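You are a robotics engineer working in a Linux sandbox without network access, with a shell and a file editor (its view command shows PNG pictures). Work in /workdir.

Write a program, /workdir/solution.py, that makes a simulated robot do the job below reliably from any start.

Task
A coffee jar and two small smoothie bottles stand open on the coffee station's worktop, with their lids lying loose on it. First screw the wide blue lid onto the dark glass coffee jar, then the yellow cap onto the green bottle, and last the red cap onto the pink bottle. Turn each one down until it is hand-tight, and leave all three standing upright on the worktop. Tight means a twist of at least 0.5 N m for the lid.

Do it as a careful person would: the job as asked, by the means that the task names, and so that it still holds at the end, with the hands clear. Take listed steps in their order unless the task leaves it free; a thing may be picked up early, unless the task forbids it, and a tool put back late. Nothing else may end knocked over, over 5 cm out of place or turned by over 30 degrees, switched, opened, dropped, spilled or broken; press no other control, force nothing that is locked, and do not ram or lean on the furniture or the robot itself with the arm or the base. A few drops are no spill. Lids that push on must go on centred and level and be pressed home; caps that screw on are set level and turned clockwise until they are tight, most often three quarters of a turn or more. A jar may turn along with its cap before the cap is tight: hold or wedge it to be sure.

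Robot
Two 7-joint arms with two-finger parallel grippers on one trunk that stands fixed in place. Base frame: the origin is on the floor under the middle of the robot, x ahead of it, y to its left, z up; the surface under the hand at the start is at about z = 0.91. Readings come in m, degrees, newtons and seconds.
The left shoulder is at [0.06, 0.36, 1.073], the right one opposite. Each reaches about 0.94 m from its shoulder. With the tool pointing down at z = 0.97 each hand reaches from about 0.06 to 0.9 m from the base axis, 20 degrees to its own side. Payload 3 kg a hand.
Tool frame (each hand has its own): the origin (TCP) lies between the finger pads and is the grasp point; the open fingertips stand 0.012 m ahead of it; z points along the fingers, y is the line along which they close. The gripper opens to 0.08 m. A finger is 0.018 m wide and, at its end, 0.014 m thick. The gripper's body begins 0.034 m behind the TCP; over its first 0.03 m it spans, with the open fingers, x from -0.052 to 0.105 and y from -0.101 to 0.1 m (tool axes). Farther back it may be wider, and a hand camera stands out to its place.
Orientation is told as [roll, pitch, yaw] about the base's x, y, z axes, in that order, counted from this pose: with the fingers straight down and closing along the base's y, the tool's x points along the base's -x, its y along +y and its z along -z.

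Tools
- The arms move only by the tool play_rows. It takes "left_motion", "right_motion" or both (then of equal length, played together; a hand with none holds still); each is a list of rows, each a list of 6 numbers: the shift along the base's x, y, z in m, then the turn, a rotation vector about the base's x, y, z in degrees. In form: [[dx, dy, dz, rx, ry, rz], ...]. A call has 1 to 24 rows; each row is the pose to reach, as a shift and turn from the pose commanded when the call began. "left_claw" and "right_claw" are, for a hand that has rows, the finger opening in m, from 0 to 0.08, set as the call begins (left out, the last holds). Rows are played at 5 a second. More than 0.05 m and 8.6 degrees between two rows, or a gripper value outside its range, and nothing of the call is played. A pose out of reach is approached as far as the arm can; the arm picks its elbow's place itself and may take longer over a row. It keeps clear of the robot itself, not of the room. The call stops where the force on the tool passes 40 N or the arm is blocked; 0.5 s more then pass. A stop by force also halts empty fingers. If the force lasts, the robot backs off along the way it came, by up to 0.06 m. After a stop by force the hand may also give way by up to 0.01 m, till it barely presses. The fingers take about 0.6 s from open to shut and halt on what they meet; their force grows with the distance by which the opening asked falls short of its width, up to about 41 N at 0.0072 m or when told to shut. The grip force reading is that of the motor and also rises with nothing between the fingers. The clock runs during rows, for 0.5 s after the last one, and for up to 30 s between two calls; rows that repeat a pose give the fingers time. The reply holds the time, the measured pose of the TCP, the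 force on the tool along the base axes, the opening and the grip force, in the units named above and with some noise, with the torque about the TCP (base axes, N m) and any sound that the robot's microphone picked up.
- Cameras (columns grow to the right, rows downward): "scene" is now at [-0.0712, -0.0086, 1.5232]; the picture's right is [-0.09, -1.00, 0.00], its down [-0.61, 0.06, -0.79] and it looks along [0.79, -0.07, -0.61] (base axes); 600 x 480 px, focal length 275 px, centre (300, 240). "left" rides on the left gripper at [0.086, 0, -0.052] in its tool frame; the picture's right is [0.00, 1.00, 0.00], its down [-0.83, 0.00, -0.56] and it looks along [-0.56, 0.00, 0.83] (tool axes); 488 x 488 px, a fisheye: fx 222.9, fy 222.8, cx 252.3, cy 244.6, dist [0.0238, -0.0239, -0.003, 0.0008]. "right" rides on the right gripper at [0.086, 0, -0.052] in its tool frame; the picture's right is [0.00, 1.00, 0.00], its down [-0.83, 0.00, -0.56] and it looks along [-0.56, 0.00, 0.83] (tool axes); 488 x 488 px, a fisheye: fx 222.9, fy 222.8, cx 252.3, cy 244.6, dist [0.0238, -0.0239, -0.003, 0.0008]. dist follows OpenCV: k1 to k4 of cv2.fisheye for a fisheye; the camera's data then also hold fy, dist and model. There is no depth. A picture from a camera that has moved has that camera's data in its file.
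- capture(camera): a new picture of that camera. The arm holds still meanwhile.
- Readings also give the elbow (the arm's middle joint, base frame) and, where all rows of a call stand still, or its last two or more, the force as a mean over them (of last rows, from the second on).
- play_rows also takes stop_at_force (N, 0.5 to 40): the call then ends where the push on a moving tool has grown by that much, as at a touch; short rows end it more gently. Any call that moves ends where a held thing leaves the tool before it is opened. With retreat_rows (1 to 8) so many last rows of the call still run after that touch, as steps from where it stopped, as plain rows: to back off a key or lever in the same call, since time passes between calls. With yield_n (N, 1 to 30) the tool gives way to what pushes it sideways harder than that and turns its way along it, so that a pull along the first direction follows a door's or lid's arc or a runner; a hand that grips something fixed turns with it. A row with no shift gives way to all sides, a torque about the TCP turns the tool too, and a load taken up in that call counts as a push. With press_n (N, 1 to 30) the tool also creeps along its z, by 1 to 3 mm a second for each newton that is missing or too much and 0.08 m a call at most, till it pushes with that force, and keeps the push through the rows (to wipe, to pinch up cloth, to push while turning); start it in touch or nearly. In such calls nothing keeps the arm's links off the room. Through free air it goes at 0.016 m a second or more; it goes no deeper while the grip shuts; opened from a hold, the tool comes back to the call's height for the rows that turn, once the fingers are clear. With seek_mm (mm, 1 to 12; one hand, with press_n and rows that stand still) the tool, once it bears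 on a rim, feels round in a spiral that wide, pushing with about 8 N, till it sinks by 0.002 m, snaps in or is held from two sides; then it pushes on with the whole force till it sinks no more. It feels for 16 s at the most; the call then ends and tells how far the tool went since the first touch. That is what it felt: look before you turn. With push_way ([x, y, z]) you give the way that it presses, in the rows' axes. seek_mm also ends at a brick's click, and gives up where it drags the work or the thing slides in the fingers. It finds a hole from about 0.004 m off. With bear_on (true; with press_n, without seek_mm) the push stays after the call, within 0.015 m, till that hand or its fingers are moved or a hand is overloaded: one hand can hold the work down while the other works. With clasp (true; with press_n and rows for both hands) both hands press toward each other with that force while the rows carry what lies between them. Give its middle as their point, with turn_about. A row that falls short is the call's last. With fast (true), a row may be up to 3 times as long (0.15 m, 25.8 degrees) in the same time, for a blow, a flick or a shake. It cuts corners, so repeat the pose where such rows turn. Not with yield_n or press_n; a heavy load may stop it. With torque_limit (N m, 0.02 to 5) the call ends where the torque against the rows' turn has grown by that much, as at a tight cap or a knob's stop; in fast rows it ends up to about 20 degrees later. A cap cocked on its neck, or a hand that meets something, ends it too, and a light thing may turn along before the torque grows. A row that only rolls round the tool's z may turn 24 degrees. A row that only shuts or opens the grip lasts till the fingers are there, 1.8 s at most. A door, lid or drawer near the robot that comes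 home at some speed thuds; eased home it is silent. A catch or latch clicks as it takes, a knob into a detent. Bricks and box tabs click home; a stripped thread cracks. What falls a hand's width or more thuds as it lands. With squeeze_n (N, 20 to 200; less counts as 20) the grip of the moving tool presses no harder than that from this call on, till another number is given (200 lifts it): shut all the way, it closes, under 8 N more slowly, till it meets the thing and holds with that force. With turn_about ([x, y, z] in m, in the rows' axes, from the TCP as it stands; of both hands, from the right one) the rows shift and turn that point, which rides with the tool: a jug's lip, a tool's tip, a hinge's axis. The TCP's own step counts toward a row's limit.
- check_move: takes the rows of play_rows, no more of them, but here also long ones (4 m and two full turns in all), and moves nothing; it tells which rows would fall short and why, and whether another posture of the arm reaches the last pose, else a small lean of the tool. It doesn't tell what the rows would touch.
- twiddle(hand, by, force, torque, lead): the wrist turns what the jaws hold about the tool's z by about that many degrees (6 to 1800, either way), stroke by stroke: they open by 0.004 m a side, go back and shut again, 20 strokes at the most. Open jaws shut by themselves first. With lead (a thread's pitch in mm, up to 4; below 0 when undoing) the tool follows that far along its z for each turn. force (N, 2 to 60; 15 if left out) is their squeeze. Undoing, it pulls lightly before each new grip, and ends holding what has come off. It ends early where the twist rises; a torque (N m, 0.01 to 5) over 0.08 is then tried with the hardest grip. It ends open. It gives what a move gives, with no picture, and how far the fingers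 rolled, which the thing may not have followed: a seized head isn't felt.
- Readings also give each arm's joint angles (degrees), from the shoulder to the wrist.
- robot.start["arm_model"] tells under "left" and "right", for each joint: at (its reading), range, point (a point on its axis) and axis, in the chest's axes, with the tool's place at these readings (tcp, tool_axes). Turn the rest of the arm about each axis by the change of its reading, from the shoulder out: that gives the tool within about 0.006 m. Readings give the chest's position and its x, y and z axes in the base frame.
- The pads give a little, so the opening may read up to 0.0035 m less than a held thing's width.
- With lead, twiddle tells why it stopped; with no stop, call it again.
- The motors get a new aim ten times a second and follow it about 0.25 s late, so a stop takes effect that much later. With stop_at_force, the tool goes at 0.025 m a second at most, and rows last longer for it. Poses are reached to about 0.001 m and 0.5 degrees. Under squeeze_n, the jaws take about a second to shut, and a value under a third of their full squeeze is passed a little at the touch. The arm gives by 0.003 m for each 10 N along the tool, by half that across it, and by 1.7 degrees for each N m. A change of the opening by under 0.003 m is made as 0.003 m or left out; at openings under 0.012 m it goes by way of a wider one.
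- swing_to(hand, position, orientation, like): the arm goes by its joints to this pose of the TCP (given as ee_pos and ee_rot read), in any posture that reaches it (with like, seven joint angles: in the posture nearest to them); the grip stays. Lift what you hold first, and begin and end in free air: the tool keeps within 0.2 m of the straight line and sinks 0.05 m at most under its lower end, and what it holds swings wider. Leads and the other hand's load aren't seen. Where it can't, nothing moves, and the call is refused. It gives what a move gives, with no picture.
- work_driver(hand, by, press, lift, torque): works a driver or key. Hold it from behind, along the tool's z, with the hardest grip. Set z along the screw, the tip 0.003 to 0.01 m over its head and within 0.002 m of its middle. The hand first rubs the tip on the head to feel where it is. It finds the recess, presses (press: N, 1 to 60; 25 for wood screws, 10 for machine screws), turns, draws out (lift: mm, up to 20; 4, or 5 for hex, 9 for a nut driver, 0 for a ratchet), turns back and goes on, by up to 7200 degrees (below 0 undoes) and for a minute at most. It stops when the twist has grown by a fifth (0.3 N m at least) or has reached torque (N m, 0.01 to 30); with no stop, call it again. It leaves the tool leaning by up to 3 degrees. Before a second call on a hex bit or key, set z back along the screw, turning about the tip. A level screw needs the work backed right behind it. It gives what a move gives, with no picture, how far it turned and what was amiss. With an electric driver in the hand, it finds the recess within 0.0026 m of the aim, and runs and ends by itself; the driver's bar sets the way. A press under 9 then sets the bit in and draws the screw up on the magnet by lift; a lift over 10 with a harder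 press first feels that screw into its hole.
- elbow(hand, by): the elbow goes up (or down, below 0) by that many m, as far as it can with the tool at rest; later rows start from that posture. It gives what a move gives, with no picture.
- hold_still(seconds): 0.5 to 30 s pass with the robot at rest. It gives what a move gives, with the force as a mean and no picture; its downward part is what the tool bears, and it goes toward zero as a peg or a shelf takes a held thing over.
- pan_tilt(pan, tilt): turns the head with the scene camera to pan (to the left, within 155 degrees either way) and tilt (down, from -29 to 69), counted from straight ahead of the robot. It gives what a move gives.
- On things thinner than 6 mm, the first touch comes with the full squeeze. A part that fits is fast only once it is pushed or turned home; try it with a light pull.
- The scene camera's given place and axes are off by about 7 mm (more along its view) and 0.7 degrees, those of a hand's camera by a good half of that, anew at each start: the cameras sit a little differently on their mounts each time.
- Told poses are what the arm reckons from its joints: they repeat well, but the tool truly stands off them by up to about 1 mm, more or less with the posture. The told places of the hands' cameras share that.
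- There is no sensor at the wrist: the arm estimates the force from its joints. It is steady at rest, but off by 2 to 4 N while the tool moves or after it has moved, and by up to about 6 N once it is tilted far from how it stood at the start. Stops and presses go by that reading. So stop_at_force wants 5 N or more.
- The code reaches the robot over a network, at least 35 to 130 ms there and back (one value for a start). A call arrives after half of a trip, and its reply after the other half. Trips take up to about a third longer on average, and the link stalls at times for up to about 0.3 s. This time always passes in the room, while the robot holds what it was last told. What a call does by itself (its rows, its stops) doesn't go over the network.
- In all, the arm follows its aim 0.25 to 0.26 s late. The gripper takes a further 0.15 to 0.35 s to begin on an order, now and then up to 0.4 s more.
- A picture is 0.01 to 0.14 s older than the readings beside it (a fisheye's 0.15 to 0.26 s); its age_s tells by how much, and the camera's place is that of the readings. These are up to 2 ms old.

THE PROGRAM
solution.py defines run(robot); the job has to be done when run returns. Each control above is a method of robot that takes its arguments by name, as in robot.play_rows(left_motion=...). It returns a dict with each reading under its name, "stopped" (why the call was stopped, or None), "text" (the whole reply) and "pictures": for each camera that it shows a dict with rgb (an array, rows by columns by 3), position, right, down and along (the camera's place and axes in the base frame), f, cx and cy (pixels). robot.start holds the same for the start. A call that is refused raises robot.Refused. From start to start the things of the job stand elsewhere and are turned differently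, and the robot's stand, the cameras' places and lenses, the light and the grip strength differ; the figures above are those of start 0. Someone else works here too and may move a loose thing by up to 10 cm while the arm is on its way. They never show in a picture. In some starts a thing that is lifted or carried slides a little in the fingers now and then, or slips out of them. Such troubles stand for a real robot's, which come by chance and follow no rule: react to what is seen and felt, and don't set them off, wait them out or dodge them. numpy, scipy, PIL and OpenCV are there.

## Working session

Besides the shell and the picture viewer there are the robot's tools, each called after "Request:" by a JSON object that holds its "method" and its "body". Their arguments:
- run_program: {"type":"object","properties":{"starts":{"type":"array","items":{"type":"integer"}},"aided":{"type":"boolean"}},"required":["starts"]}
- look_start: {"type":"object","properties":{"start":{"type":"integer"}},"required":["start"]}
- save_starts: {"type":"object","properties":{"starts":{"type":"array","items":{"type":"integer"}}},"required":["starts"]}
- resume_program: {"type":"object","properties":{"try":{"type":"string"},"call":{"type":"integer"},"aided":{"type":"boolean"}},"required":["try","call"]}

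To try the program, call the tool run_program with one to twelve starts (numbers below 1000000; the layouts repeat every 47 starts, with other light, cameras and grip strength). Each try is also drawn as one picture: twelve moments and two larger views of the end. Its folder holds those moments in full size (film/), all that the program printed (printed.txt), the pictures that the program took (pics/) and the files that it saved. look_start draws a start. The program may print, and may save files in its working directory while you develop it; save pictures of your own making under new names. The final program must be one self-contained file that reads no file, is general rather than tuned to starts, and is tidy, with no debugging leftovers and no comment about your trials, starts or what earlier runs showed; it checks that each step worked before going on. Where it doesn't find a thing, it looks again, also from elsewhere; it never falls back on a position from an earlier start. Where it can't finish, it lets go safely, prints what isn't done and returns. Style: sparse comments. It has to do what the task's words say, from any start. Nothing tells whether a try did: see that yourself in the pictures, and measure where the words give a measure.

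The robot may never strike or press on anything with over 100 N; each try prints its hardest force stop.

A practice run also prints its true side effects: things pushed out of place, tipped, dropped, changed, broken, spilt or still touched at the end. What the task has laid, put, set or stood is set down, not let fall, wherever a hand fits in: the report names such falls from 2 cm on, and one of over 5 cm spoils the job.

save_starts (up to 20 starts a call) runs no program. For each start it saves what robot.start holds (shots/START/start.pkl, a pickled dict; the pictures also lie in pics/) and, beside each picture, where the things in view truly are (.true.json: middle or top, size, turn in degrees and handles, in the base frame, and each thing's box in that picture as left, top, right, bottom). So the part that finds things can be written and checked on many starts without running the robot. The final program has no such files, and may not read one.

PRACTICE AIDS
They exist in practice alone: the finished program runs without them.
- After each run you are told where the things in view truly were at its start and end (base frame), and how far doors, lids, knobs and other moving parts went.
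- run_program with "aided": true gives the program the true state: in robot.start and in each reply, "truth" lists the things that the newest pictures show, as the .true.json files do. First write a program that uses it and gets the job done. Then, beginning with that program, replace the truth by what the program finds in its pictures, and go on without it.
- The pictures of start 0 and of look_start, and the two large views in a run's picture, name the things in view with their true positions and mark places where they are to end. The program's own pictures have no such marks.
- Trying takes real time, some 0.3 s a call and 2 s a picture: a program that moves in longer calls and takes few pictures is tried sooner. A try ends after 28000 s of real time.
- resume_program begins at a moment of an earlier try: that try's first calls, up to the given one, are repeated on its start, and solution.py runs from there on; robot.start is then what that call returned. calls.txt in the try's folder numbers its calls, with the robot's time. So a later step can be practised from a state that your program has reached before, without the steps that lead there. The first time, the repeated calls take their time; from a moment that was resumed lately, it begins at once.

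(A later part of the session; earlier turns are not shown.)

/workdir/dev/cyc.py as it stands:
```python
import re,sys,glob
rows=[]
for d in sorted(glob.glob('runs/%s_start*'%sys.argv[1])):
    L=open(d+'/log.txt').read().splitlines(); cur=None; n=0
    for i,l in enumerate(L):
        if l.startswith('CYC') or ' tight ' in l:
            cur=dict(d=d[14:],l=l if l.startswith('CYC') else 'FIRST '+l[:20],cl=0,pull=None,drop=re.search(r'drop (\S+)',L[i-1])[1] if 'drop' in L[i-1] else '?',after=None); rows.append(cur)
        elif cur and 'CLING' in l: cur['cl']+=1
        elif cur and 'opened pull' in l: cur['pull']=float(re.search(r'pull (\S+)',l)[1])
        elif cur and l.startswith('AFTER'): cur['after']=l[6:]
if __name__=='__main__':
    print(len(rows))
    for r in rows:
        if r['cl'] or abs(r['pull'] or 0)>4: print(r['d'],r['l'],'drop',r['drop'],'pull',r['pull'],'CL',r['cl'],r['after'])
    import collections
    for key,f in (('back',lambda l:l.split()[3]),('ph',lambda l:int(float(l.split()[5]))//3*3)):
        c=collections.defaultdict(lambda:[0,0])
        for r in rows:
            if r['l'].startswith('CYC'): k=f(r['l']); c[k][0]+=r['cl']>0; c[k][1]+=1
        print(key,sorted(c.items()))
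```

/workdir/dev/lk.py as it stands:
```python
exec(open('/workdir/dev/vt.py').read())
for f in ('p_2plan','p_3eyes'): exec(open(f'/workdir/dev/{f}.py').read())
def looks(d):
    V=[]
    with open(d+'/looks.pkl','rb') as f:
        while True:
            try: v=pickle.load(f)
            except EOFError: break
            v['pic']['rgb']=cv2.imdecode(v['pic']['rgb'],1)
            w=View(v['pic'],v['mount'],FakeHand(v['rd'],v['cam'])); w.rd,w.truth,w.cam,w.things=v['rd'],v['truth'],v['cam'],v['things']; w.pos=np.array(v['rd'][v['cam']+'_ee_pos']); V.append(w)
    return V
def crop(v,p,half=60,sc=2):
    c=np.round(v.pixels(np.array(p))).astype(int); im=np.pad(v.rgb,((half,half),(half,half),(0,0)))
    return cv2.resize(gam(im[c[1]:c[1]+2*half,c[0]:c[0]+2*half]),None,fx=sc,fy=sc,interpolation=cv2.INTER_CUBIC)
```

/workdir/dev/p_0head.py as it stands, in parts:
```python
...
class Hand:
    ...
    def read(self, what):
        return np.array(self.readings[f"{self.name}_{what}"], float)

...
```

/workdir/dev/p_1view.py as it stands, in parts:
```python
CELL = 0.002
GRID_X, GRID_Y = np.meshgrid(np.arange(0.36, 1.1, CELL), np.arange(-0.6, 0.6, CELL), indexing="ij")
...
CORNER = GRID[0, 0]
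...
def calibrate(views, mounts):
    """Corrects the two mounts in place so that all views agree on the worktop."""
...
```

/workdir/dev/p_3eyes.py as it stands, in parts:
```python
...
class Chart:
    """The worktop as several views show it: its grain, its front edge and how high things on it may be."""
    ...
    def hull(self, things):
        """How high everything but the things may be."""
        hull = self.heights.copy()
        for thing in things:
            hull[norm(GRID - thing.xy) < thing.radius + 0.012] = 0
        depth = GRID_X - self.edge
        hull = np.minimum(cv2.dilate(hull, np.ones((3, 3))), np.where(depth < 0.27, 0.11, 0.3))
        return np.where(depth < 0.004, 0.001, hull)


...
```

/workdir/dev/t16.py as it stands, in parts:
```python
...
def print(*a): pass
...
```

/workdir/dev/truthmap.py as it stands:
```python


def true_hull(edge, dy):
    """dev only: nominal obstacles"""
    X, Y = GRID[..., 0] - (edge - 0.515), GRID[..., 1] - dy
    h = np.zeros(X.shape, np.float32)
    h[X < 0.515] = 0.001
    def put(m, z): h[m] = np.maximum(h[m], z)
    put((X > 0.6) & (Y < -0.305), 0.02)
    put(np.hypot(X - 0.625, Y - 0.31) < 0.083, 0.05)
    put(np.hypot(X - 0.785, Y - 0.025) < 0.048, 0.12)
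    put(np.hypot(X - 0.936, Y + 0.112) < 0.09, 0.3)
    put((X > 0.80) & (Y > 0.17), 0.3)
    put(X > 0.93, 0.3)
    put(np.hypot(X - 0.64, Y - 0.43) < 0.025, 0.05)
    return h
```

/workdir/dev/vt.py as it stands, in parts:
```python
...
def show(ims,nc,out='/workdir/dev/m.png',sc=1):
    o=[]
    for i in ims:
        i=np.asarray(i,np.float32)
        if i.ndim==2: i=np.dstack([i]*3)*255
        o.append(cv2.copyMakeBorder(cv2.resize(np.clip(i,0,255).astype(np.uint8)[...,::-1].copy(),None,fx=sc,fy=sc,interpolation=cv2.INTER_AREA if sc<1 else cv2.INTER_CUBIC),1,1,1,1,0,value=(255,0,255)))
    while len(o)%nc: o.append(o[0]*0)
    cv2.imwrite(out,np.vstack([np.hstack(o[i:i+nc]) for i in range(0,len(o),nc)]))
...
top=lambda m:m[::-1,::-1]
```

```bash
cd /workdir; python - <<'EOF'
import sys,re,numpy as np
sys.argv=['x','037']; __name__='m'
exec(open('dev/cyc.py').read())
for b in ('-3','2','7'):
    R=[r for r in rows if r['l'].startswith('CYC') and r['l'].split()[3]==b]
    t=[r['l'].split() for r in R]
    x=np.array([[float(v) for v in a[11].split('>')] for a in t]); w=np.array([[float(v) for v in a[9].split('>')] for a in t])
    print(b,'drop',np.percentile([float(r['drop']) for r in R],[0,10,50,90,100]).round(2),'slip',np.percentile([float(a[7]) for a in t],[0,10,50,90,100]),'dx',np.percentile(x[:,1]-x[:,0],[0,10,50,90,100]).round(1),'ok',np.mean([int(a[15]) for a in t]).round(2))
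for r in rows:
    if r['l'].startswith('CYC') and r['l'].split()[3]=='7': print(r['d'],' '.join(r['l'].split()[4:]),r['drop'],r['pull'],r['after'])
EOF
```

```text
-3 drop [0.08 0.68 0.9  1.15 1.65] slip [-26. -20.  -6.   0.   2.] dx [-4.7 -3.2 -0.8  1.1  3.6] ok 0.95
2 drop [0.65 0.73 0.92 1.15 1.78] slip [-53.  -11.2  -3.    0.   10. ] dx [-5.2 -3.7 -0.6  0.8  4.5] ok 1.0
7 drop [0.44 0.7  0.9  1.18 1.35] slip [-35.  -18.4  -7.    0.    1. ] dx [-3.  -1.2  0.1  1.3  4.6] ok 0.96
15 ph 2 slip -25 w 54.1>53.4 x 7.0>9.8 turned 37 ok 1 N 25 0.83 1.7 [0 1] 0
15 ph 24 slip -10 w 53.8>52.8 x 7.9>5.6 turned 31 ok 1 N 24 0.86 -1.9 [-1 1] 0
15 ph 28 slip -18 w 54.1>53.1 x 8.6>8.5 turned 28 ok 1 N 25 0.99 0.0 [1 1] 0
15 ph 3 slip -18 w 54.1>52.5 x 6.4>3.4 turned 37 ok 1 N 23 0.95 -1.9 [-1 0] 0
15 ph 17 slip -2 w 52.8>52.5 x 6.5>7.5 turned 22 ok 1 N 26 0.85 3.8 [0 -2] 0
15 ph 0 slip -16 w 54.1>52.8 x 5.9>6.0 turned 43 ok 1 N 23 0.85 -1.1 [0 5] 0
15 ph 5 slip -5 w 53.8>54.1 x 6.8>6.0 turned 25 ok 1 N 27 0.67 0.2 [0 0] 0
15 ph 8 slip -8 w 53.4>54.1 x 7.3>6.5 turned 37 ok 1 N 27 0.79 0.2 [0 0] 0
16 ph 7 slip -23 w 52.8>52.1 x 6.4>6.4 turned 53 ok 1 N 32 1.11 0.2 [1 0] 0
18 ph 7 slip -22 w 52.8>51.8 x 6.7>6.9 turned 34 ok 1 N 39 1.19 2.7 [0 -1] 0
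18 ph 5 slip -23 w 52.8>51.8 x 7.0>8.5 turned 34 ok 1 N 38 1.25 0.5 [0 0] 0
19 ph 1 slip -17 w 53.6>52.1 x 7.7>7.8 turned 37 ok 1 N 28 0.82 0.2 [0 0] 0
19 ph 9 slip -9 w 52.9>53.6 x 6.0>7.0 turned 28 ok 1 N 32 1.12 -0.7 [0 0] 0
19 ph 25 slip -11 w 53.2>52.1 x 7.3>7.4 turned 25 ok 1 N 28 0.76 0.4 [0 0] 0
19 ph 3 slip -3 w 53.4>53.6 x 7.6>6.8 turned 34 ok 1 N 32 0.85 -2.0 [0 1] 0
19 ph 13 slip 0 w 52.3>52.3 x 6.2>5.9 turned 49 ok 1 N 31 0.82 -0.6 [0 0] 0
19 ph 29 slip -14 w 53.6>52.1 x 5.3>6.8 turned 34 ok 1 N 27 0.80 -2.3 [0 1] 0
19 ph 15 slip -1 w 51.9>51.9 x 7.2>8.0 turned 55 ok 1 N 32 0.66 -1.3 [-1 1] 0
19 ph 22 slip -7 w 53.0>52.0 x 7.8>7.8 turned 22 ok 1 N 29 0.73 -1.6 [0 0] 0
19 ph 13 slip 0 w 52.3>52.3 x 6.5>6.6 turned 73 ok 1 N 31 0.90 -2.3 [-1 2] 0
21 ph 22 slip -8 w 52.9>52.0 x 7.0>7.7 turned 52 ok 1 N 35 0.97 -0.3 [0 0] 0
21 ph 3 slip -3 w 53.5>54.5 x 6.8>6.2 turned 43 ok 1 N 39 0.99 -1.0 [0 0] 0
21 ph 22 slip -8 w 53.1>52.2 x 6.3>6.8 turned 67 ok 1 N 35 0.70 0.1 [0 0] 0
21 ph 15 slip 0 w 52.0>52.0 x 5.5>6.0 turned 22 ok 1 N 39 1.10 -0.2 [0 0] 0
21 ph 19 slip -5 w 52.4>52.0 x 7.5>7.9 turned 46 ok 1 N 37 1.07 0.5 [0 -1] 0
21 ph 14 slip 1 w 52.0>52.0 x 7.1>6.7 turned 40 ok 1 N 39 0.80 -2.1 [0 1] 0
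21 ph 23 slip -8 w 53.3>52.0 x 5.3>6.6 turned 28 ok 1 N 34 0.87 -0.4 [1 0] 0
21 ph 4 slip -4 w 53.5>54.5 x 6.9>6.1 turned 16 ok 1 N 39 1.18 0.7 [1 0] 0
21 ph 7 slip -7 w 53.1>53.6 x 6.7>6.6 turned 22 ok 1 N 39 1.13 0.4 [0 0] 0
24 ph 2 slip -17 w 53.2>52.0 x 8.0>8.3 turned 31 ok 1 N 33 0.62 -2.0 [-1 0] 0
24 ph 4 slip -4 w 53.2>53.2 x 8.2>6.5 turned 34 ok 1 N 40 0.97 -1.0 [0 1] 0
24 ph 16 slip -1 w 52.0>51.8 x 5.3>4.0 turned 112 ok 0 N 39 0.44 0.3 [0 0] 0
24 ph 15 slip 0 w 51.6>51.6 x 7.1>7.4 turned 25 ok 1 N 39 0.92 -2.3 [0 0] 0
26 ph 15 slip -1 w 51.9>52.1 x 6.9>7.2 turned 22 ok 1 N 35 0.74 -0.4 [0 1] 0
26 ph 8 slip 0 w 53.0>53.0 x 7.8>8.1 turned 22 ok 1 N 34 0.76 -0.7 [0 0] 0
26 ph 15 slip 0 w 51.9>51.9 x 7.9>8.1 turned 34 ok 1 N 35 0.82 -3.6 [0 -1] 0
26 ph 20 slip -6 w 52.8>52.1 x 6.3>7.5 turned 22 ok 1 N 33 1.07 0.6 [0 0] 0
26 ph 4 slip -4 w 53.5>53.7 x 6.0>6.1 turned 55 ok 1 N 35 0.91 -0.9 [0 -1] 0
26 ph 29 slip -15 w 53.7>52.1 x 6.7>8.9 turned 40 ok 1 N 29 0.64 -0.2 [0 0] 0
26 ph 7 slip -7 w 53.0>53.7 x 6.6>6.8 turned 40 ok 1 N 35 1.09 -0.7 [0 5] 0
26 ph 5 slip -5 w 53.5>53.7 x 8.7>6.3 turned 73 ok 1 N 35 0.73 -0.8 [0 1] 0
26 ph 21 slip -7 w 53.0>52.1 x 6.7>7.8 turned 46 ok 1 N 32 0.75 0.0 [0 0] 0
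26 ph 1 slip -17 w 53.7>52.1 x 7.0>7.1 turned 111 ok 0 N 30 1.03 -0.4 [0 0] 0
26 ph 10 slip 0 w 52.6>52.6 x 7.1>7.5 turned 13 ok 1 N 34 1.32 -0.6 [0 0] 0
26 ph 11 slip 0 w 52.6>52.6 x 7.0>7.3 turned 28 ok 1 N 35 0.96 -2.0 [1 -1] 0
26 ph 5 slip -35 w 53.5>53.7 x 7.0>6.2 turned 96 ok 1 N 35 0.93 -1.6 [0 1] 0
27 ph 0 slip -15 w 53.3>51.9 x 7.2>11.8 turned 31 ok 1 N 38 1.02 0.3 [0 0] 0
27 ph 13 slip 0 w 51.8>51.9 x 6.6>6.6 turned 22 ok 1 N 44 1.35 -0.3 [0 -1] 0
27 ph 27 slip -15 w 53.3>52.1 x 7.4>6.7 turned 32 ok 1 N 38 0.96 2.5 [1 -1] 0
27 ph 24 slip -10 w 53.1>51.9 x 6.3>5.1 turned 25 ok 1 N 39 1.33 -0.6 [2 0] 0
```

```bash
cd /workdir; for s in 21 22 26 15 16; do echo == $s; grep -B1 -m1 " tight " runs/037_start$s/log.txt | head -1 | cut -c1-260; done; echo; tail -n 22 runs/037_start24/log.txt | head -9 | cut -c1-330; echo; tail -n 22 runs/037_start21/log.txt | head -12| cut -c1-400;
```

```text
== 21
230:0.02 240:0.03 250:0.24 253:0.35 256:0.45 259:0.56 262:0.61 265:0.85 268:0.89 271:0.90 274:0.83 277:0.66 280:0.75 283:0.85  292 l red stroke drop 0.87 p[606 244 1058] F[-1.6 -1.1 0] w67.3/0 
== 22
236:0.04 246:0.14 256:0.48 259:0.53 262:0.28 265:0.54 268:0.51 271:0.72 274:0.93 277:1.01 280:0.92 283:0.87 286:0.82  313 l red stroke drop 0.79 p[575.4 -28.8 1057.3] F[-1 0.8 -0.6] w67.8/0 
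== 26
235:0.02 245:0.18 255:0.60 258:0.72 261:0.84 264:0.89 267:0.72 270:0.51 273:0.66 276:0.93 279:1.01 282:1.18  284 l red stroke drop 0.99 p[656 242.4 1057.2] F[1 0 -1.1] w67.3/0 
== 15
230:0.03 240:0.03 250:0.28 253:0.36 256:0.46 259:0.59 262:0.66 265:0.76 268:0.84 271:0.78 274:0.65 277:0.55 280:0.71 283:0.74 286:0.84 289:0.85  283 l red stroke drop 0.92 p[604.5 188.8 1057.7] F[0.5 1 0.4] w67.5/0 
== 16
230:0.01 240:0.02 250:0.32 253:0.39 256:0.49 259:0.59 262:0.64 265:0.57 268:0.70 271:0.78 274:0.82 277:0.86 280:0.92 283:0.84  417 l red stroke drop 0.81 p[623.3 -78.3 1057] F[-0.8 1.6 0.4] w67.2/0 

10:0.63 13:0.55 16:0.59 19:0.70 22:1.31  879 l red stroke drop 1.26 p[564.1 -30.6 1058.1] F[-1.2 0.7 1.4] w67.2/0 
CYC 12 back -3 ph 15 slip -1 w 52.0>52.0 x -2.9>-2.6 turned 22 ok 1 N 39
 889 r pin x opened pull 0.3 p[565.7 -30.9 973] F[-6.4 0.8 -5.6] w80.0/0 s[-2.7 -1.1 11] y-16 t0 l[-2.7 -1.1 81] y-40 t0
AFTER [0 2] 0
10:0.67 13:0.58 16:0.80 19:0.93 22:0.20 25:0.53 28:1.04 31:0.88 34:0.95  926 l red stroke drop 1.20 p[563.3 -27.6 1057.1] F[0.9 0.3 0.9] w67.6/0 
CYC 13 back -3 ph 3 slip -22 w 53.2>52.4 x -3.0>-3.7 turned 34 ok 1 N 36
 935 r pin x opened pull 0.1 p[565.8 -27.6 971.5] F[-4.3 1.5 -5.6] w80.0/0 s[-3.8 -0.4 12.5] y-49 t0 l[-3.8 -0.4 82.5] y-73 t0
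AFTER [0 0] 0
10:0.33 13:-0.22 23:0.81 26:0.55 29:0.72 32:0.05 42:0.48 45:0.36 48:0.32 51:0.26 54:0.20 57:0.06 67:-0.24    STOP left 973 [570 -26 1057] stopped in row 2 (left hand): the held thing left the tool; the commanded pose is now the measured one [-1.4 1.6 -0.2]

AFTER [1 0] 0
10:0.48 13:0.43 16:0.86 19:1.00 22:1.11 25:0.93 28:0.82 1851 l red stroke drop 0.83 p[572.4 227.9 1059.1] F[-0.1 0.2 0.8] w67.7/0 
CYC 31 back -3 ph 27 slip -17 w 53.5>52.6 x -3.1>-6.8 turned 28 ok 1 N 35
1862 r pin x opened pull 0.1 p[576.9 228.3 972.3] F[-0.9 2.6 4.6] w79.6/0 s[-6.9 -0.3 11.7] y-110 t0 l[-5.9 -0.3 81.7] y-59 t0
AFTER [0 -1] 0
10:0.19 20:0.22 23:0.20 26:0.32 29:0.35 32:0.37 35:0.39 38:0.29 41:0.36 44:0.36 47:0.25 50:0.24 53:0.21 56:0.21 59:0.28 62:0.29 65:0.34 68:0.38 71:0.29 74:0.32 77:0.33 80:0.33 83:0.29 86:0.27 89:0.36 92:0.34 95:0.38 98:0.39 101:0.49 104:0.46 107:0.57 110:0.53 1920 l red stroke drop 0.09 p[536.3 217.8 1059.2] F[3.8 -1.2 -0.6] w67.0/0 
CYC 32 back -3 ph 2 slip 2 w 53.8>53.8 x -2.0>-1.7 turned 110 ok 0 N 39
   width 0.0
Traceback (most recent call last):
  File "solution.py", line 1333, in run
    _run(robot)
    ~~~~^^^^^^^
```

```bash
cd /workdir
python - <<'EOF'
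import re,glob,numpy as np
def vec(s): return np.array(s.split(),float)
def g(l):
    p=vec(re.search(r' p\[([^\]]*)\]',l)[1])
    r={m[0]:vec(m[1])+p for m in re.findall(r'([csl])\[([^\]]*)\] y(-?\d+)',l)}
    v=r.get('s',r.get('c'))
    return p,v
E=[]
for d in sorted(glob.glob('runs/0[23][67]_start*')):
    try: L=open(d+'/log.txt').read().splitlines()
    except OSError: continue
    for l in L:
        if ' pinpoint ' in l: est=vec(re.search(r'pinpoint \[([^\]]*)\]',l)[1]); a=g(l)[1]; hops=0
        if ' hop ' in l: hops+=1
        if ' laid ' in l: b=g(l)[1]
        if ' holds ' in l:
            p,c=g(l)
            if a is None or b is None: continue
            E.append([*(a[:2]-est),*(b[:2]-a[:2]),*(c[:2]-b[:2]),hops,l.split()[2]=='cof',c[0]-p[0]-(8 if l.split()[2]=='cof' else 2)])
            if abs(E[-1][-1])>2.3: print(d,l.split()[1:3],np.round(E[-1],1))
E=np.array(E)
for j in (0,1): e=E[E[:,7]==j]; print(j,len(e),'mean',e.mean(0).round(1),'sd',e.std(0).round(1),'max',abs(e).max(0).round(1))
EOF
```

```text
runs/026_start25 ['r', 'gre'] [-1.7  0.3 -1.   0.  -1.  -1.  18.   0.  -4. ]
runs/027_start11 ['l', 'cof'] [ 0.4  0.2  1.  -1.   1.   1.   2.   1.   2.8]
runs/027_start6 ['r', 'gre'] [-1.2 -0.9 -1.   0.   0.   1.   4.   0.  -2.6]
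runs/027_start7 ['r', 'pin'] [-2.2 -1.1  0.  -1.   0.   2.  24.   0.  -2.5]
runs/037_start21 ['r', 'pin'] [-0.2 -0.6 -3.  -1.   0.   2.   5.   0.  -2.7]
runs/037_start23 ['r', 'pin'] [-1.6  0.7 -3.   0.   0.  -1.   4.   0.  -4.6]
0 41 mean [-0.6 -0.2 -0.3 -0.3  0.   0.4  4.6  0.  -0.8] sd [0.8 0.8 1.2 0.7 0.3 1.1 5.  0.  1.4] max [ 2.3  2.   3.   2.   1.   3.  24.   0.   4.6]
1 17 mean [-0.3 -0.5  0.1  0.   0.1  0.3  3.5  1.  -0.1] sd [0.8 0.8 0.6 0.9 0.2 0.8 2.  0.  1.2] max [1.8 1.5 1.  2.  1.  2.  7.  1.  2.8]
```

```bash
cd /workdir; for k in "22 1" "21 10" "26 8"; do set -- $k; echo == $k; grep -A19 "^CYC $2 " runs/037_start$1/log.txt | grep -v "^10:" | cut -c1-150; done
```

```text
== 22 1
CYC 1 back 2 ph 20 slip 4 w 52.6>54.3 x 1.0>-2.5 turned 31 ok 1 N 37
 424 r pin x opened pull 11.7 p[570.4 -21.4 971.4] F[1.9 12.3 2.2] w78.1/0 s[-4.4 -11.6 12.6] y-92 t1 l[-4.4 -9.6 82.6] y-117 t1
   CLING 0.016 [-0.6 0.8 4]
 430 r pin x peeled p[568.2 -33.5 972] F[-9.3 25.4 4.7] w76.4/0 s[-5.2 -10.5 13] y-91 t2 l[-5.2 -7.5 83] y-117 t2
   CLING 0.022 [0.3 2.7 4]
 436 r pin x peeled p[567.8 -38.5 971.8] F[-8.5 23.4 3.8] w76.8/0 s[-4.8 -10.5 13.2] y-91 t2 l[-5.8 -7.5 83.2] y-116 t2
   CLING 0.028 [0.6 2.3 3.4]
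 443 r pin x peeled p[567.5 -42.2 972.1] F[-9.7 23.1 4.8] w76.6/0 s[-5.5 -9.8 12.9] y-91 t2 l[-5.5 -7.8 82.9] y-116 t2
   CLING -0.016 [-0.7 1.1 4.2]
 450 r pin x peeled p[574.2 -18.6 972.3] F[-9.3 -26 9.3] w80.2/1 s[-6.2 -12.4 11.7] y-91 t1 l[-6.2 -14.4 81.7] y-116 t1
   CLING -0.022 [-0.9 1.3 4.8]
 456 r pin x peeled p[574.6 -13.9 972.4] F[-6.8 -22.1 9] w80.2/2 s[-5.6 -12.1 11.6] y-91 t1 l[-5.6 -14.1 81.6] y-116 t1
   CLING -0.028 [0.1 1.1 3.6]
 463 r pin x peeled p[575.1 -9.9 972.2] F[-7.5 -24.8 10.1] w80.2/1 s[-6.1 -12.1 12.8] y-91 t2 l[-7.1 -14.1 81.8] y-116 t1
   CLING 0.034 [1 0.5 2.2]
 471 r pin x peeled p[567.1 -46.7 975.6] F[-8.8 34.6 9.6] w75.0/0 s[-5.1 -7.3 10.4] y-91 t7 l[-6.1 0.7 79.4] y-116 t7
   CLING -0.034 [-1.3 2.4 3.9]
   STOP right 479 [577 -7 972] stopped in row 10 (right hand): the force on the tool passed its limit at 44 N (the readings are from after the stop); 
 479 r pin x peeled p[576.8 -6.9 971.5] F[-0.3 0.8 4.3] w79.6/1 s[-6.8 -13.1 13.5] y-89 t4 l[-6.8 -17.1 83.5] y-114 t4
Traceback (most recent call last):
== 21 10
CYC 10 back 2 ph 28 slip -5 w 53.5>54.5 x 2.4>-2.0 turned 47 ok 1 N 39
 830 r pin x opened pull 11.3 p[595.9 247.3 971.2] F[2.6 15.9 3.4] w77.8/0 s[-3.9 -11.3 12.8] y-2 t1 l[-2.9 -9.3 82.8] y49 t1
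   CLING 0.016 [-1.8 3.7 5.6]
 835 r pin x peeled p[594.5 234.8 971.6] F[-0.7 27.8 5.3] w76.5/0 s[-4.5 -10.8 13.4] y-2 t2 l[-4.5 -7.8 83.4] y49 t2
   CLING 0.022 [-0.7 3.9 5.8]
 841 r pin x peeled p[593.7 230.4 973.1] F[-2.5 20.4 9.4] w77.2/0 s[-3.7 -10.4 11.9] y-2 t3 l[-3.7 -6.4 81.9] y49 t3
   CLING 0.028 [1.4 2.7 6.1]
 848 r pin x peeled p[593.4 225.6 973] F[-0.3 24.6 8.4] w76.7/0 s[-3.4 -9.6 12] y-2 t4 l[-3.4 -5.6 82] y48 t4
   CLING -0.016 [0.1 2.6 6.3]
 855 r pin x peeled p[599.6 253 971.4] F[-5.7 -21.6 9.6] w80.1/2 s[-4.6 -13 13.6] y-1 t2 l[-5.6 -15 83.6] y49 t1
   CLING -0.022 [0.1 2.6 5.9]
 862 r pin x peeled p[600 258.4 970.8] F[-1.9 -16.4 5.4] w80.1/2 s[-7 -12.4 14.2] y-2 t4 l[-7 -17.4 84.2] y49 t3
AFTER [-6 -13] 0
CYC 11 back 2 ph 25 slip -2 w 53.5>54.7 x 1.9>-2.1 turned 25 ok 1 N 38
 906 r pin x opened pull 11.7 p[586.5 234.6 971.1] F[0.4 14.5 1.9] w78.1/0 s[-3.5 -11.6 12.9] y-3 t1 l[-3.5 -10.6 82.9] y48 t1
   CLING 0.016 [-0.6 3.1 2.7]
 911 r pin x peeled p[584.2 221.4 971.5] F[-1 26.1 4.3] w76.5/0 s[-4.2 -10.4 13.5] y-2 t2 l[-4.2 -8.4 83.5] y48 t2
   CLING 0.022 [-1 2.6 3.7]
 918 r pin x peeled p[584 216.7 971.7] F[-4.7 22.2 2.6] w77.2/0 s[-4 -10.7 13.3] y-2 t2 l[-4 -8.7 83.3] y48 t2
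== 26 8
CYC 8 back 2 ph 19 slip 2 w 52.6>54.3 x 1.0>-0.8 turned 31 ok 1 N 35
 681 r pin x opened pull 13.1 p[649.3 250.7 972.6] F[3.5 10.8 -0.7] w78.5/0 s[-3.3 -11.7 11.4] y-93 t1 l[-3.3 -10.7 81.4] y98 t1
   CLING 0.016 [1.6 3 0.5]
 686 r pin x peeled p[647.6 237.4 972.9] F[1.4 21.1 0.4] w77.0/0 s[-3.6 -10.4 11.1] y-93 t1 l[-4.6 -9.4 81.1] y99 t1
   CLING 0.022 [-0.5 0.8 -1]
 692 r pin x peeled p[647.5 233.2 972.8] F[-1.9 17.2 0.5] w77.4/0 s[-3.5 -11.2 12.2] y-93 t2 l[-4.5 -9.2 82.2] y99 t2
   CLING 0.028 [0.6 2.2 1.7]
 699 r pin x peeled p[645.9 229.7 972.9] F[-3.4 20.1 2.6] w77.0/0 s[-2.9 -10.7 12.1] y-93 t2 l[-2.9 -8.7 82.1] y99 t1
   CLING -0.016 [-0.7 2.2 3.3]
 706 r pin x peeled p[653.8 255.9 974] F[-12.2 -27.4 9.7] w80.1/0 s[-5.8 -12.9 11] y-91 t2 l[-6.8 -14.9 81] y101 t2
   CLING -0.022 [0.7 0.5 1]
 713 r pin x peeled p[653.8 260.5 973.2] F[-8.6 -18.1 2.4] w80.1/0 s[-5.8 -12.5 11.8] y-90 t3 l[-7.8 -16.5 81.8] y102 t3
   CLING -0.028 [0.2 -0.2 1]
 720 r pin x peeled p[655 266 973.5] F[-13.5 -25.3 4.2] w80.1/0 s[-7 -13 11.5] y-89 t4 l[-9 -18 81.5] y103 t4
   CLING 0.034 [-0.9 0.4 1]
 727 r pin x peeled p[650.7 216.5 972.1] F[-2.9 12.2 -1.2] w80.1/0 s[-6.7 12.5 12.9] y-90 t3 l[-9.7 13.5 82.9] y102 t3
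AFTER [2 -9] 0
CYC 9 back 2 ph 3 slip -19 w 53.5>52.1 x 2.8>4.2 turned 31 ok 1 N 30
 774 r pin x opened pull 0.4 p[649 236.4 971.6] F[-0.7 0.3 -0.2] w80.1/0 s[4 -0.4 12.4] y-136 t0 l[4 -0.4 82.4] y56 t0
```

```bash
cd /workdir; python - <<'EOF'
import re,glob,numpy as np
for d in sorted(glob.glob('runs/037_start*')):
    L=open(d+'/log.txt').read().splitlines(); P=[];N=[];first=None
    for i,l in enumerate(L):
        if 'stroke drop' in l:
            t=[float(x) for x in re.findall(r'\d+:(-?[\d.]+)',l)]
            if i+1<len(L) and L[i+1].startswith('CYC'): P.append(max(t)); N.append(float(L[i+1].split()[-1]))
            elif i+1<len(L) and ' tight ' in L[i+1]: first=max(t)
    print(d[9:],'N',max(N),'first',first,'n',len(P),np.percentile(P,[0,25,50,75,100]).round(2))
EOF
grep -h "stroke drop" runs/037_start26/log.txt | sed -n '8,16p' | cut -c1-210; grep -B3 -A3 "took\|carried" runs/037_start15/log.txt | cut -c1-200 | head -24
```

```text
start15 N 27.0 first 0.85 n 20 [0.85 0.96 1.01 1.14 1.23]
start16 N 36.0 first 0.92 n 5 [0.95 0.99 1.   1.09 1.16]
start18 N 43.0 first 1.16 n 7 [1.02 1.28 1.36 1.54 1.73]
start19 N 32.0 first 0.85 n 38 [0.86 0.94 1.   1.12 1.27]
start21 N 39.0 first 0.9 n 33 [0.57 0.98 1.04 1.12 1.32]
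start22 N 37.0 first 1.01 n 2 [0.84 0.93 1.02 1.11 1.2 ]
start23 N 41.0 first 1.1 n 1 [1.2 1.2 1.2 1.2 1.2]
start24 N 40.0 first 1.21 n 14 [0.85 0.92 1.04 1.1  1.31]
start26 N 35.0 first 1.18 n 38 [0.87 0.93 1.02 1.13 1.38]
start27 N 44.0 first 0.96 n 10 [1.01 1.17 1.26 1.28 1.36]
10:0.76 13:0.86 16:1.03 19:0.91 22:0.83  483 l red stroke drop 1.07 p[649.7 245.6 1057.1] F[1 -1 -2] w67.8/0 
10:0.85 13:0.74 16:0.71 19:0.56 22:0.49 25:0.55 28:0.69 31:1.08 34:0.78 37:0.77 40:0.66 43:0.67 46:0.54 49:0.44 52:0.31 55:0.83  533 l red stroke drop 0.91 p[652.9 247.5 1057.4] F[0.5 -0.1 -2.1] w67.3/0 
10:0.51 13:0.49 16:0.43 19:0.64 22:0.82 25:0.78 28:0.79 31:0.77 34:0.67 37:0.59 40:0.57 43:0.65 46:0.62 49:0.90  582 l red stroke drop 1.04 p[650.1 245.6 1057.3] F[-0.2 -0.5 -1.2] w67.3/0 
10:0.80 13:0.77 16:0.61 19:0.52 22:0.55 25:0.41 28:0.76 31:0.83 34:0.92  631 l red stroke drop 1.13 p[650.4 248.8 1058.1] F[1.8 -1.5 -0.8] w67.5/0 
10:0.54 13:0.53 16:0.66 19:0.95 22:0.99 25:0.88 28:0.84 31:0.81  672 l red stroke drop 0.78 p[650.5 246.6 1056.9] F[0.1 -1.8 -2.1] w68.0/0 
10:0.77 13:0.70 16:0.63 19:0.67 22:0.37 25:0.48 28:1.27 31:1.38  766 l red stroke drop 1.15 p[651.2 235.9 1057.2] F[0.6 -0.8 -2.8] w67.3/0 
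10:1.14 13:0.99 16:0.90 19:0.90 22:0.68 25:0.74 28:0.48 31:0.58 34:0.82  809 l red stroke drop 0.75 p[654.2 236.7 1057.4] F[-0.7 -1.4 -1.6] w67.3/0 
10:0.63 13:0.95 16:1.03 19:0.94 22:0.97 25:0.83  853 l red stroke drop 0.75 p[655.5 240 1057] F[1.8 -0.1 -2.8] w68.0/0 
10:0.47 13:0.75 16:0.86 19:0.73 22:0.41 25:0.38 28:0.32 31:0.16 41:1.01 44:0.87 47:0.73 50:0.67 53:0.58 56:0.49 59:0.53 62:0.39 65:0.45 68:0.65 71:0.66 74:0.59 77:0.52 80:0.32 83:0.23 86:0.10 96:0.74 99:0.58  9
     eyes 9 red [632 48] 0.76 second 0.04
   plan pink bottle 200 None
     eyes 10 pin [775 74.1] sight [0.4 1.1] 0.55 0.0 0.0 
  80 l pin took p[775.3 75.1 1055.8] F[0.8 -0.9 0.5] w34.2/28 s[-1.3 -0.1 -71.8] y-79 t0
-3.4 -1.7 -1.2 -1.4 -1.2 -2.2 -1.8 -2.0 -2.6 -3.1 -2.0 -2.7 -1.9 -2.0 -2.3 -1.9 -2.4 -1.8 -1.7 -1.8 -2.1 -2.7  110 l pin carried p[611.2 191.8 1056.6] F[0.7 -0.2 0.5] w62.1/0 s[-7.2 -1.8 -72.6] y-78 t
   plan pink bottle 121 None
     eyes 11 pin [612 192] sight [-6.4 -2.7] 0.59 0.0 0.0 
 126 l pin pinpoint [604.5 188.9] p[611.8 192.5 1118] F[0.7 0.2 0.8] w80.0/0 s[-7.8 -2.5 -134] y-78 t0
     eyes 15 red [630.9 49.9] sight [-0.8 -1.1] 1.0 0.0 0.04 
     eyes 16 red [630.1 48.8] sight [0.4 1.1] 0.99 0.08 0.06 
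 150 l red took p[630.2 50 923] F[0.1 1.1 0] w39.7/20 l[-0.2 0 -5] y90 t0
     eyes 17 pin [604.5 188.9] sight [-1.2 0.8] 0.63 0.0 0.0 
 157 l red over p[604.7 189.3 1119.4] F[0.6 0 0] w39.7/20 s[-0.7 0.7 -135.4] y-78 t0 l[0.3 -0.3 -5.4] y-180 t1
 167 l pin hop [-0.2 3.6] 0.2 p[604.3 192.5 1071.2] F[0.1 0.1 0.6] w39.7/20 
```

```bash
cd /workdir; cat dev/t16.py; cat dev/vt.py | head -40; ls -la /tmp/charts.pkl
```

```text
exec(open('/workdir/dev/t15.py').read().rsplit("if __na"+"me__",1)[0])
exec(open('/workdir/dev/truthmap.py').read())
out=pickle.load(open('/tmp/charts.pkl','rb'))
_p=print
def print(*a): pass
class R: pass
def vessels(): return [Vessel("coffee jar", JARS, DARK, Cap("blue lid", LID, BLUE)),Vessel("green bottle", BOTTLES, GREEN, Cap("yellow cap", CAP, YELLOW)),Vessel("pink bottle", BOTTLES, PINK, Cap("red cap", CAP, RED))]
def mv(c):
    if c.thing.home is None: c.thing.home=c.thing.xy
    c.thing.xy=c.path[-1]
def simulate(H,Vs,hull,edge,dy):
    o='';t0=time.time()
    try:
      for v in Vs:
        for k in range(6):
            P=Planner(H,standing(Vs),hull,edge); plan,first=P.next_step(v)
            if first is None: break
            o+=f' mv {first.thing.name[:3]}({first.path[-1][0]-edge:.2f},{first.path[-1][1]-dy:.2f})'; mv(first)
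        mv(plan.carry); v.shape=v.kind.shut; v.tight=True
        o+=f' | {v.name[:3]}{plan.cost:.0f} {plan.carry.hand.name[0]}{np.degrees(np.arccos(-plan.carry.rot[2,2])):.0f}{plan.turner.name[0]}({v.xy[0]-edge:.3f},{v.xy[1]-dy:.2f})'
      for k in range(8):
        cost,c=Planner(H,standing(Vs),hull,edge).homeward(Vs)
        if c is None: break
        mv(c); o+=f' H {c.thing.name[:3]}{cost:.0f}'
      o+=' off '+str([int(1000*norm(v.xy-v.home)) for v in Vs])
    except Setback as e: o+=' FAIL '+str(e)
    return o+' %.0fs'%(time.time()-t0)
if __name__=='__main__':
 for d,(C,T0) in list(out.items())[int(sys.argv[1])::2]:
  r=R(); r.start=pickle.load(open('/workdir/shots/%s/start.pkl'%d.split('start')[1],'rb')); H=[Hand(r,r.start,n) for n in SIDE]
  Vs=vessels()
  for t in standing(Vs): t.xy=T0[t.name].xy
  _p(d[-7:],simulate(H,Vs,C.hull(standing(Vs)),C.edge,T0['blue lid'].xy[1]+.22),flush=True)
import sys,pickle,time,glob
exec(open('/workdir/dev/p_0head.py').read()); exec(open('/workdir/dev/p_1view.py').read())
np.set_printoptions(precision=4,suppress=True,linewidth=200)
class FakeHand(Hand):
    def __init__(s,rd,name): s.readings,s.name,s.side,s.claw=rd,name,SIDE[name],rd.get('claw',OPEN)
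def loadrun(d,cal=True):
    import os
    D=pickle.load(open(d+'/views.pkl','rb'))
    mounts={'left':np.zeros(6),'right':np.zeros(6)}
    V=[]
    for v in D['views']:
        w=View(v['pic'],mounts[v['cam']],FakeHand(v['rd'],v['cam'])); w.tag=v['tag']; w.truth=v['truth']; w.rd=v['rd']; w.cam=v['cam']; V.append(w)
    if cal:
        if os.path.exists(d+'/mounts.npy'): mounts['left'][:],mounts['right'][:]=np.load(d+'/mounts.npy')
        else:
            calibrate([v for v in V if v.tag in('start','survey')],list(mounts.values())); np.save(d+'/mounts.npy',list(mounts.values()))
    T={tuple(t['centre']):t for v in V for t in v.truth if t['name'] in('lid','coffee jar','smoothie bottle')}.values()
    by=lambda f: sorted([np.array(t['centre'][:2]) for t in T if f(t)],key=lambda c:c[1])
    b=by(lambda t:t['name']=='smoothie bottle'); l=by(lambda t:t['name']=='lid')
    D['true']={'coffee jar':by(lambda t:t['name']=='coffee jar')[0],'blue lid':l[0],'green bottle':b[0],'yellow cap':l[1],'pink bottle':b[1],'red cap':l[2]}
    return D,mounts,V
RUNS=sorted(glob.glob('/workdir/runs/010_*'))
def show(ims,nc,out='/workdir/dev/m.png',sc=1):
    o=[]
    for i in ims:
        i=np.asarray(i,np.float32)
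        if i.ndim==2: i=np.dstack([i]*3)*255
        o.append(cv2.copyMakeBorder(cv2.resize(np.clip(i,0,255).astype(np.uint8)[...,::-1].copy(),None,fx=sc,fy=sc,interpolation=cv2.INTER_AREA if sc<1 else cv2.INTER_CUBIC),1,1,1,1,0,value=(255,0,255)))
    while len(o)%nc: o.append(o[0]*0)
    cv2.imwrite(out,np.vstack([np.hstack(o[i:i+nc]) for i in range(0,len(o),nc)]))
gam=lambda rgb:255*(np.clip(rgb,0,255)/255)**0.7
top=lambda m:m[::-1,::-1]
-rw-r--r-- 1 agent agent 16033547 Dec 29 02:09 /tmp/charts.pkl
```

```bash
cd /workdir; cat > dev/t19.py <<'EOF'
exec(open('/workdir/dev/lk.py').read())
import os
def chart(d):
    V=looks(d); s=d.split('start')[1]
    W=V[:10]
    for v in W: v.mount=[u.mount for u in V[10:] if u.cam==v.cam][0] if any(u.cam==v.cam for u in V[10:]) else v.mount
    mounts={'left':np.zeros(6),'right':np.zeros(6)}
    for v in W: v.mount=mounts[v.cam]
    calibrate(W,list(mounts.values()))
    T={}
    for v in W:
        for t in v.truth: T[(t['name'],tuple(t['centre']))]=t
    return W,Chart(W),list(T.values()),V
if __name__=='__main__':
  ims=[]
  for d in sys.argv[1:]:
    W,C,T,V=chart('runs/'+d)
    class X: pass
    th=[]
    for n,sh,xy in V[10].things: x=X(); x.xy=xy; x.radius=sh[0][0][0]; th.append(x)
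    h=C.hull(th)
    im=cv2.applyColorMap(np.uint8(np.sqrt(h/0.3)*255),cv2.COLORMAP_VIRIDIS)[...,::-1].copy()
    im=cv2.resize(im,None,fx=2,fy=2,interpolation=cv2.INTER_NEAREST)
    for t in T:
        if t['name'] in('side plate','sugar bowl','coffee pod','coffee jar','smoothie bottle','lid'):
            c=(np.array(t['centre'][:2])-CORNER)/CELL*2; cv2.circle(im,(int(c[1]),int(c[0])),int(t['size'][0]/2/CELL*2),(255,60,60),1)
            if t['name'] in('side plate','sugar bowl'): print(t['name'],t['centre'],t['size'])
    ims.append(top(im[100:620,200:1150]))
  show(ims,1)
EOF
python dev/t19.py 037_start15 027_start6
```

```text
side plate [0.675, 0.26, 0.92] [0.16, 0.158, 0.02]
sugar bowl [0.835, -0.025, 0.942] [0.089, 0.089, 0.065]
side plate [0.675, 0.36, 0.92] [0.16, 0.158, 0.02]
sugar bowl [0.835, 0.075, 0.942] [0.089, 0.089, 0.065]
```

View /workdir/dev/m.png

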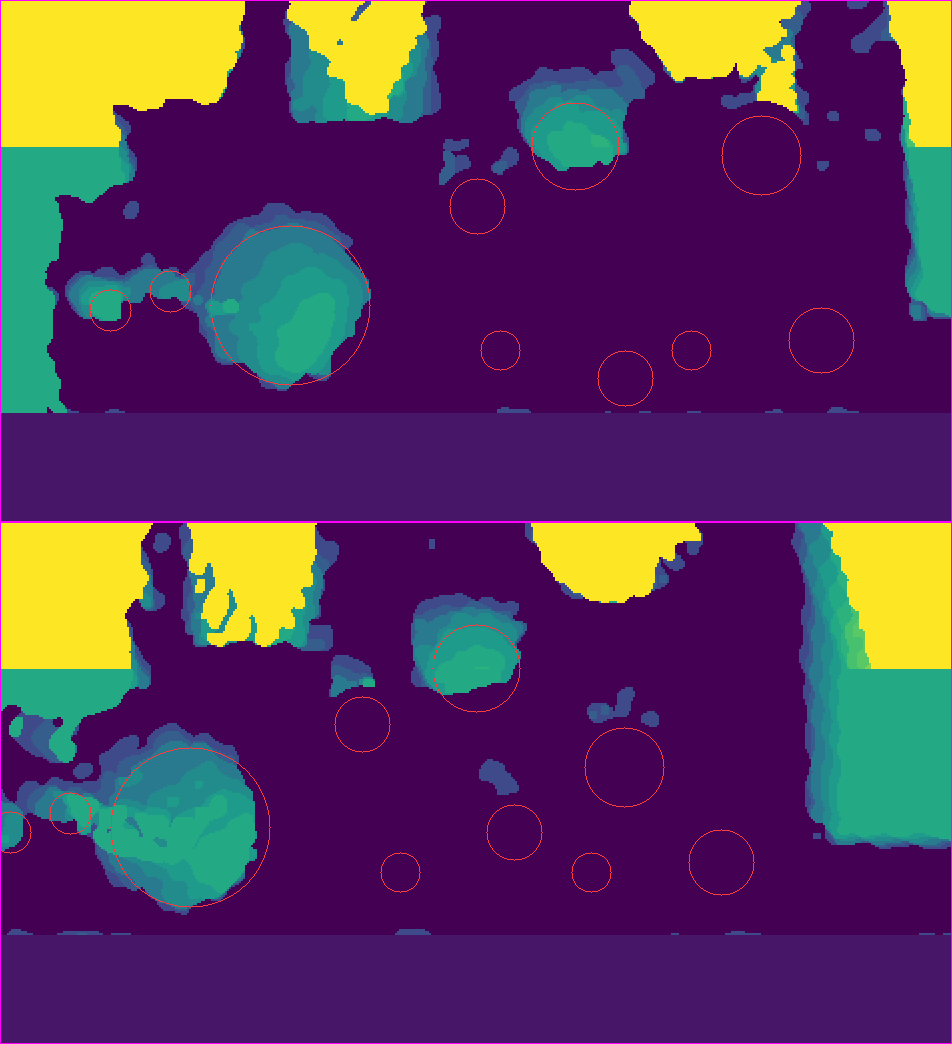

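```bash
cd /workdir; python dev/t16.py 0 > /tmp/a0.txt & python dev/t16.py 1 > /tmp/a1.txt; wait; cat /tmp/a0.txt /tmp/a1.txt | cut -c1-250
python - <<'EOF'
def rep(a,b):
    global s
    assert s.count(a)==1,(s.count(a),a)
    s=s.replace(a,b)
p='dev/p_3eyes.py'; s=open(p).read()
rep('''        depth = GRID_X - self.edge
        hull = np.minimum(cv2.dilate(hull, np.ones((3, 3))), np.where(depth < 0.27, 0.11, 0.3))
''','''        depth, round_brush = GRID_X - self.edge, cv2.getStructuringElement(cv2.MORPH_ELLIPSE, (17, 17))
        # rims and bellies stand out over worktop that shows bare
        large = cv2.morphologyEx(np.uint8((hull > 0) & (depth > 0.004)), cv2.MORPH_OPEN, round_brush)
        hull = np.maximum(cv2.dilate(hull, np.ones((3, 3))), 0.025 * cv2.dilate(large, round_brush))
        hull = np.minimum(hull, np.where(depth < 0.27, 0.11, 0.3))
''')
open(p,'w').write(s)
EOF
echo; python dev/t16.py 0 > /tmp/b0.txt & python dev/t16.py 1 > /tmp/b1.txt; wait; cat /tmp/b0.txt /tmp/b1.txt | cut -c1-250
```

```text
_start1  mv pin(0.18,0.14) mv gre(0.13,0.08) | cof70 r10r(0.062,-0.01) mv cof(0.19,-0.24) | gre33 l10r(0.062,0.03) mv gre(0.17,-0.11) | pin20 l10r(0.078,-0.05) H pin63 H gre48 off [24, 11, 12] 37s
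start17  mv gre(0.18,0.03) | cof87 r0r(0.064,0.02) | gre79 l20r(0.064,0.17) mv cof(0.17,-0.16) mv gre(0.18,0.09) mv red(0.06,0.05) | pin62 l20l(0.064,0.20) H pin185 H gre84 off [32, 11, 10] 36s
start28  | cof55 r0r(0.064,-0.01) mv cof(0.21,-0.14) | gre53 r0r(0.072,-0.29) | pin17 l0l(0.108,-0.05) H pin17 H gre7 off [14, 13, 13] 8s
_start3  mv gre(0.19,-0.27) | cof32 r0r(0.062,-0.01) mv cof(0.21,-0.14) | gre24 r0r(0.078,-0.29) | pin17 l0l(0.110,-0.05) H pin38 H gre23 off [13, 14, 12] 10s
start14  mv gre(0.22,0.25) | cof90 r10r(0.064,-0.01) mv cof(0.19,-0.25) | gre114 l10r(0.064,0.02) mv gre(0.18,-0.14) | pin53 l30r(0.108,-0.05) H pin35 H gre15 off [10, 14, 13] 14s
_start2  | cof166 r10r(0.062,-0.01) mv cof(0.16,0.04) | gre37 r0r(0.086,-0.23) mv cof(0.24,-0.23) | pin30 l10r(0.098,-0.05) H pin27 H gre6 off [12, 14, 15] 13s
start29  mv pin(0.24,0.14) | cof53 l0l(0.064,0.21) | gre52 l0l(0.064,0.03) mv gre(0.22,-0.03) | pin52 l0r(0.112,-0.05) H pin69 H cof50 H gre33 off [12, 15, 14] 21s
_start9  | cof120 r20r(0.060,-0.02) mv cof(0.26,-0.12) | gre45 l0l(0.064,0.21) | pin37 l0r(0.068,-0.06) H pin66 H gre44 off [22, 13, 14] 10s

_start1  mv pin(0.18,0.14) mv gre(0.13,0.08) | cof79 r10r(0.062,-0.01) mv cof(0.19,-0.24) | gre33 l10r(0.062,0.03) mv gre(0.17,-0.11) | pin20 l10r(0.078,-0.05) H pin63 H gre48 off [24, 11, 12] 36s
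start17  mv gre(0.18,0.03) | cof108 r0r(0.064,0.02) | gre79 l20r(0.064,0.17) mv cof(0.17,-0.16) mv gre(0.13,0.01) mv gre(0.11,-0.26) | pin168 l20r(0.112,-0.04) H pin289 H gre93 off [32, 14, 10] 39s
start28  | cof55 r0r(0.064,-0.01) mv cof(0.21,-0.14) | gre69 r0r(0.068,-0.29) | pin17 l0l(0.108,-0.05) H pin21 H gre11 off [14, 15, 13] 9s
_start3  mv gre(0.17,0.05) | cof32 r0r(0.062,-0.01) mv cof(0.21,-0.14) | gre30 l0l(0.062,0.19) | pin34 l0r(0.110,-0.05) H pin32 H gre16 off [13, 14, 12] 13s
start14  mv gre(0.16,0.19) | cof104 r10r(0.064,-0.01) mv cof(0.19,-0.24) | gre106 r40r(0.064,0.02) mv gre(0.18,-0.14) | pin53 l30r(0.108,-0.05) H pin35 H gre15 off [14, 14, 13] 16s
_start2  | cof169 r10r(0.062,-0.01) mv cof(0.16,0.04) | gre37 r0r(0.086,-0.23) mv cof(0.24,-0.23) | pin30 l10r(0.098,-0.05) H pin27 H gre6 off [12, 14, 15] 13s
start29  mv pin(0.24,0.14) | cof73 l0l(0.064,0.19) | gre52 l0l(0.064,0.03) mv gre(0.20,-0.11) mv red(0.07,-0.18) | pin37 l0l(0.112,-0.04) H pin61 H cof44 H gre28 off [12, 15, 14] 35s
_start9  | cof124 r20r(0.060,-0.02) mv cof(0.26,-0.12) | gre54 l0l(0.064,0.03) mv gre(0.21,-0.01) | pin31 l0l(0.104,-0.05) H pin55 H gre35 off [22, 11, 14] 15s
```

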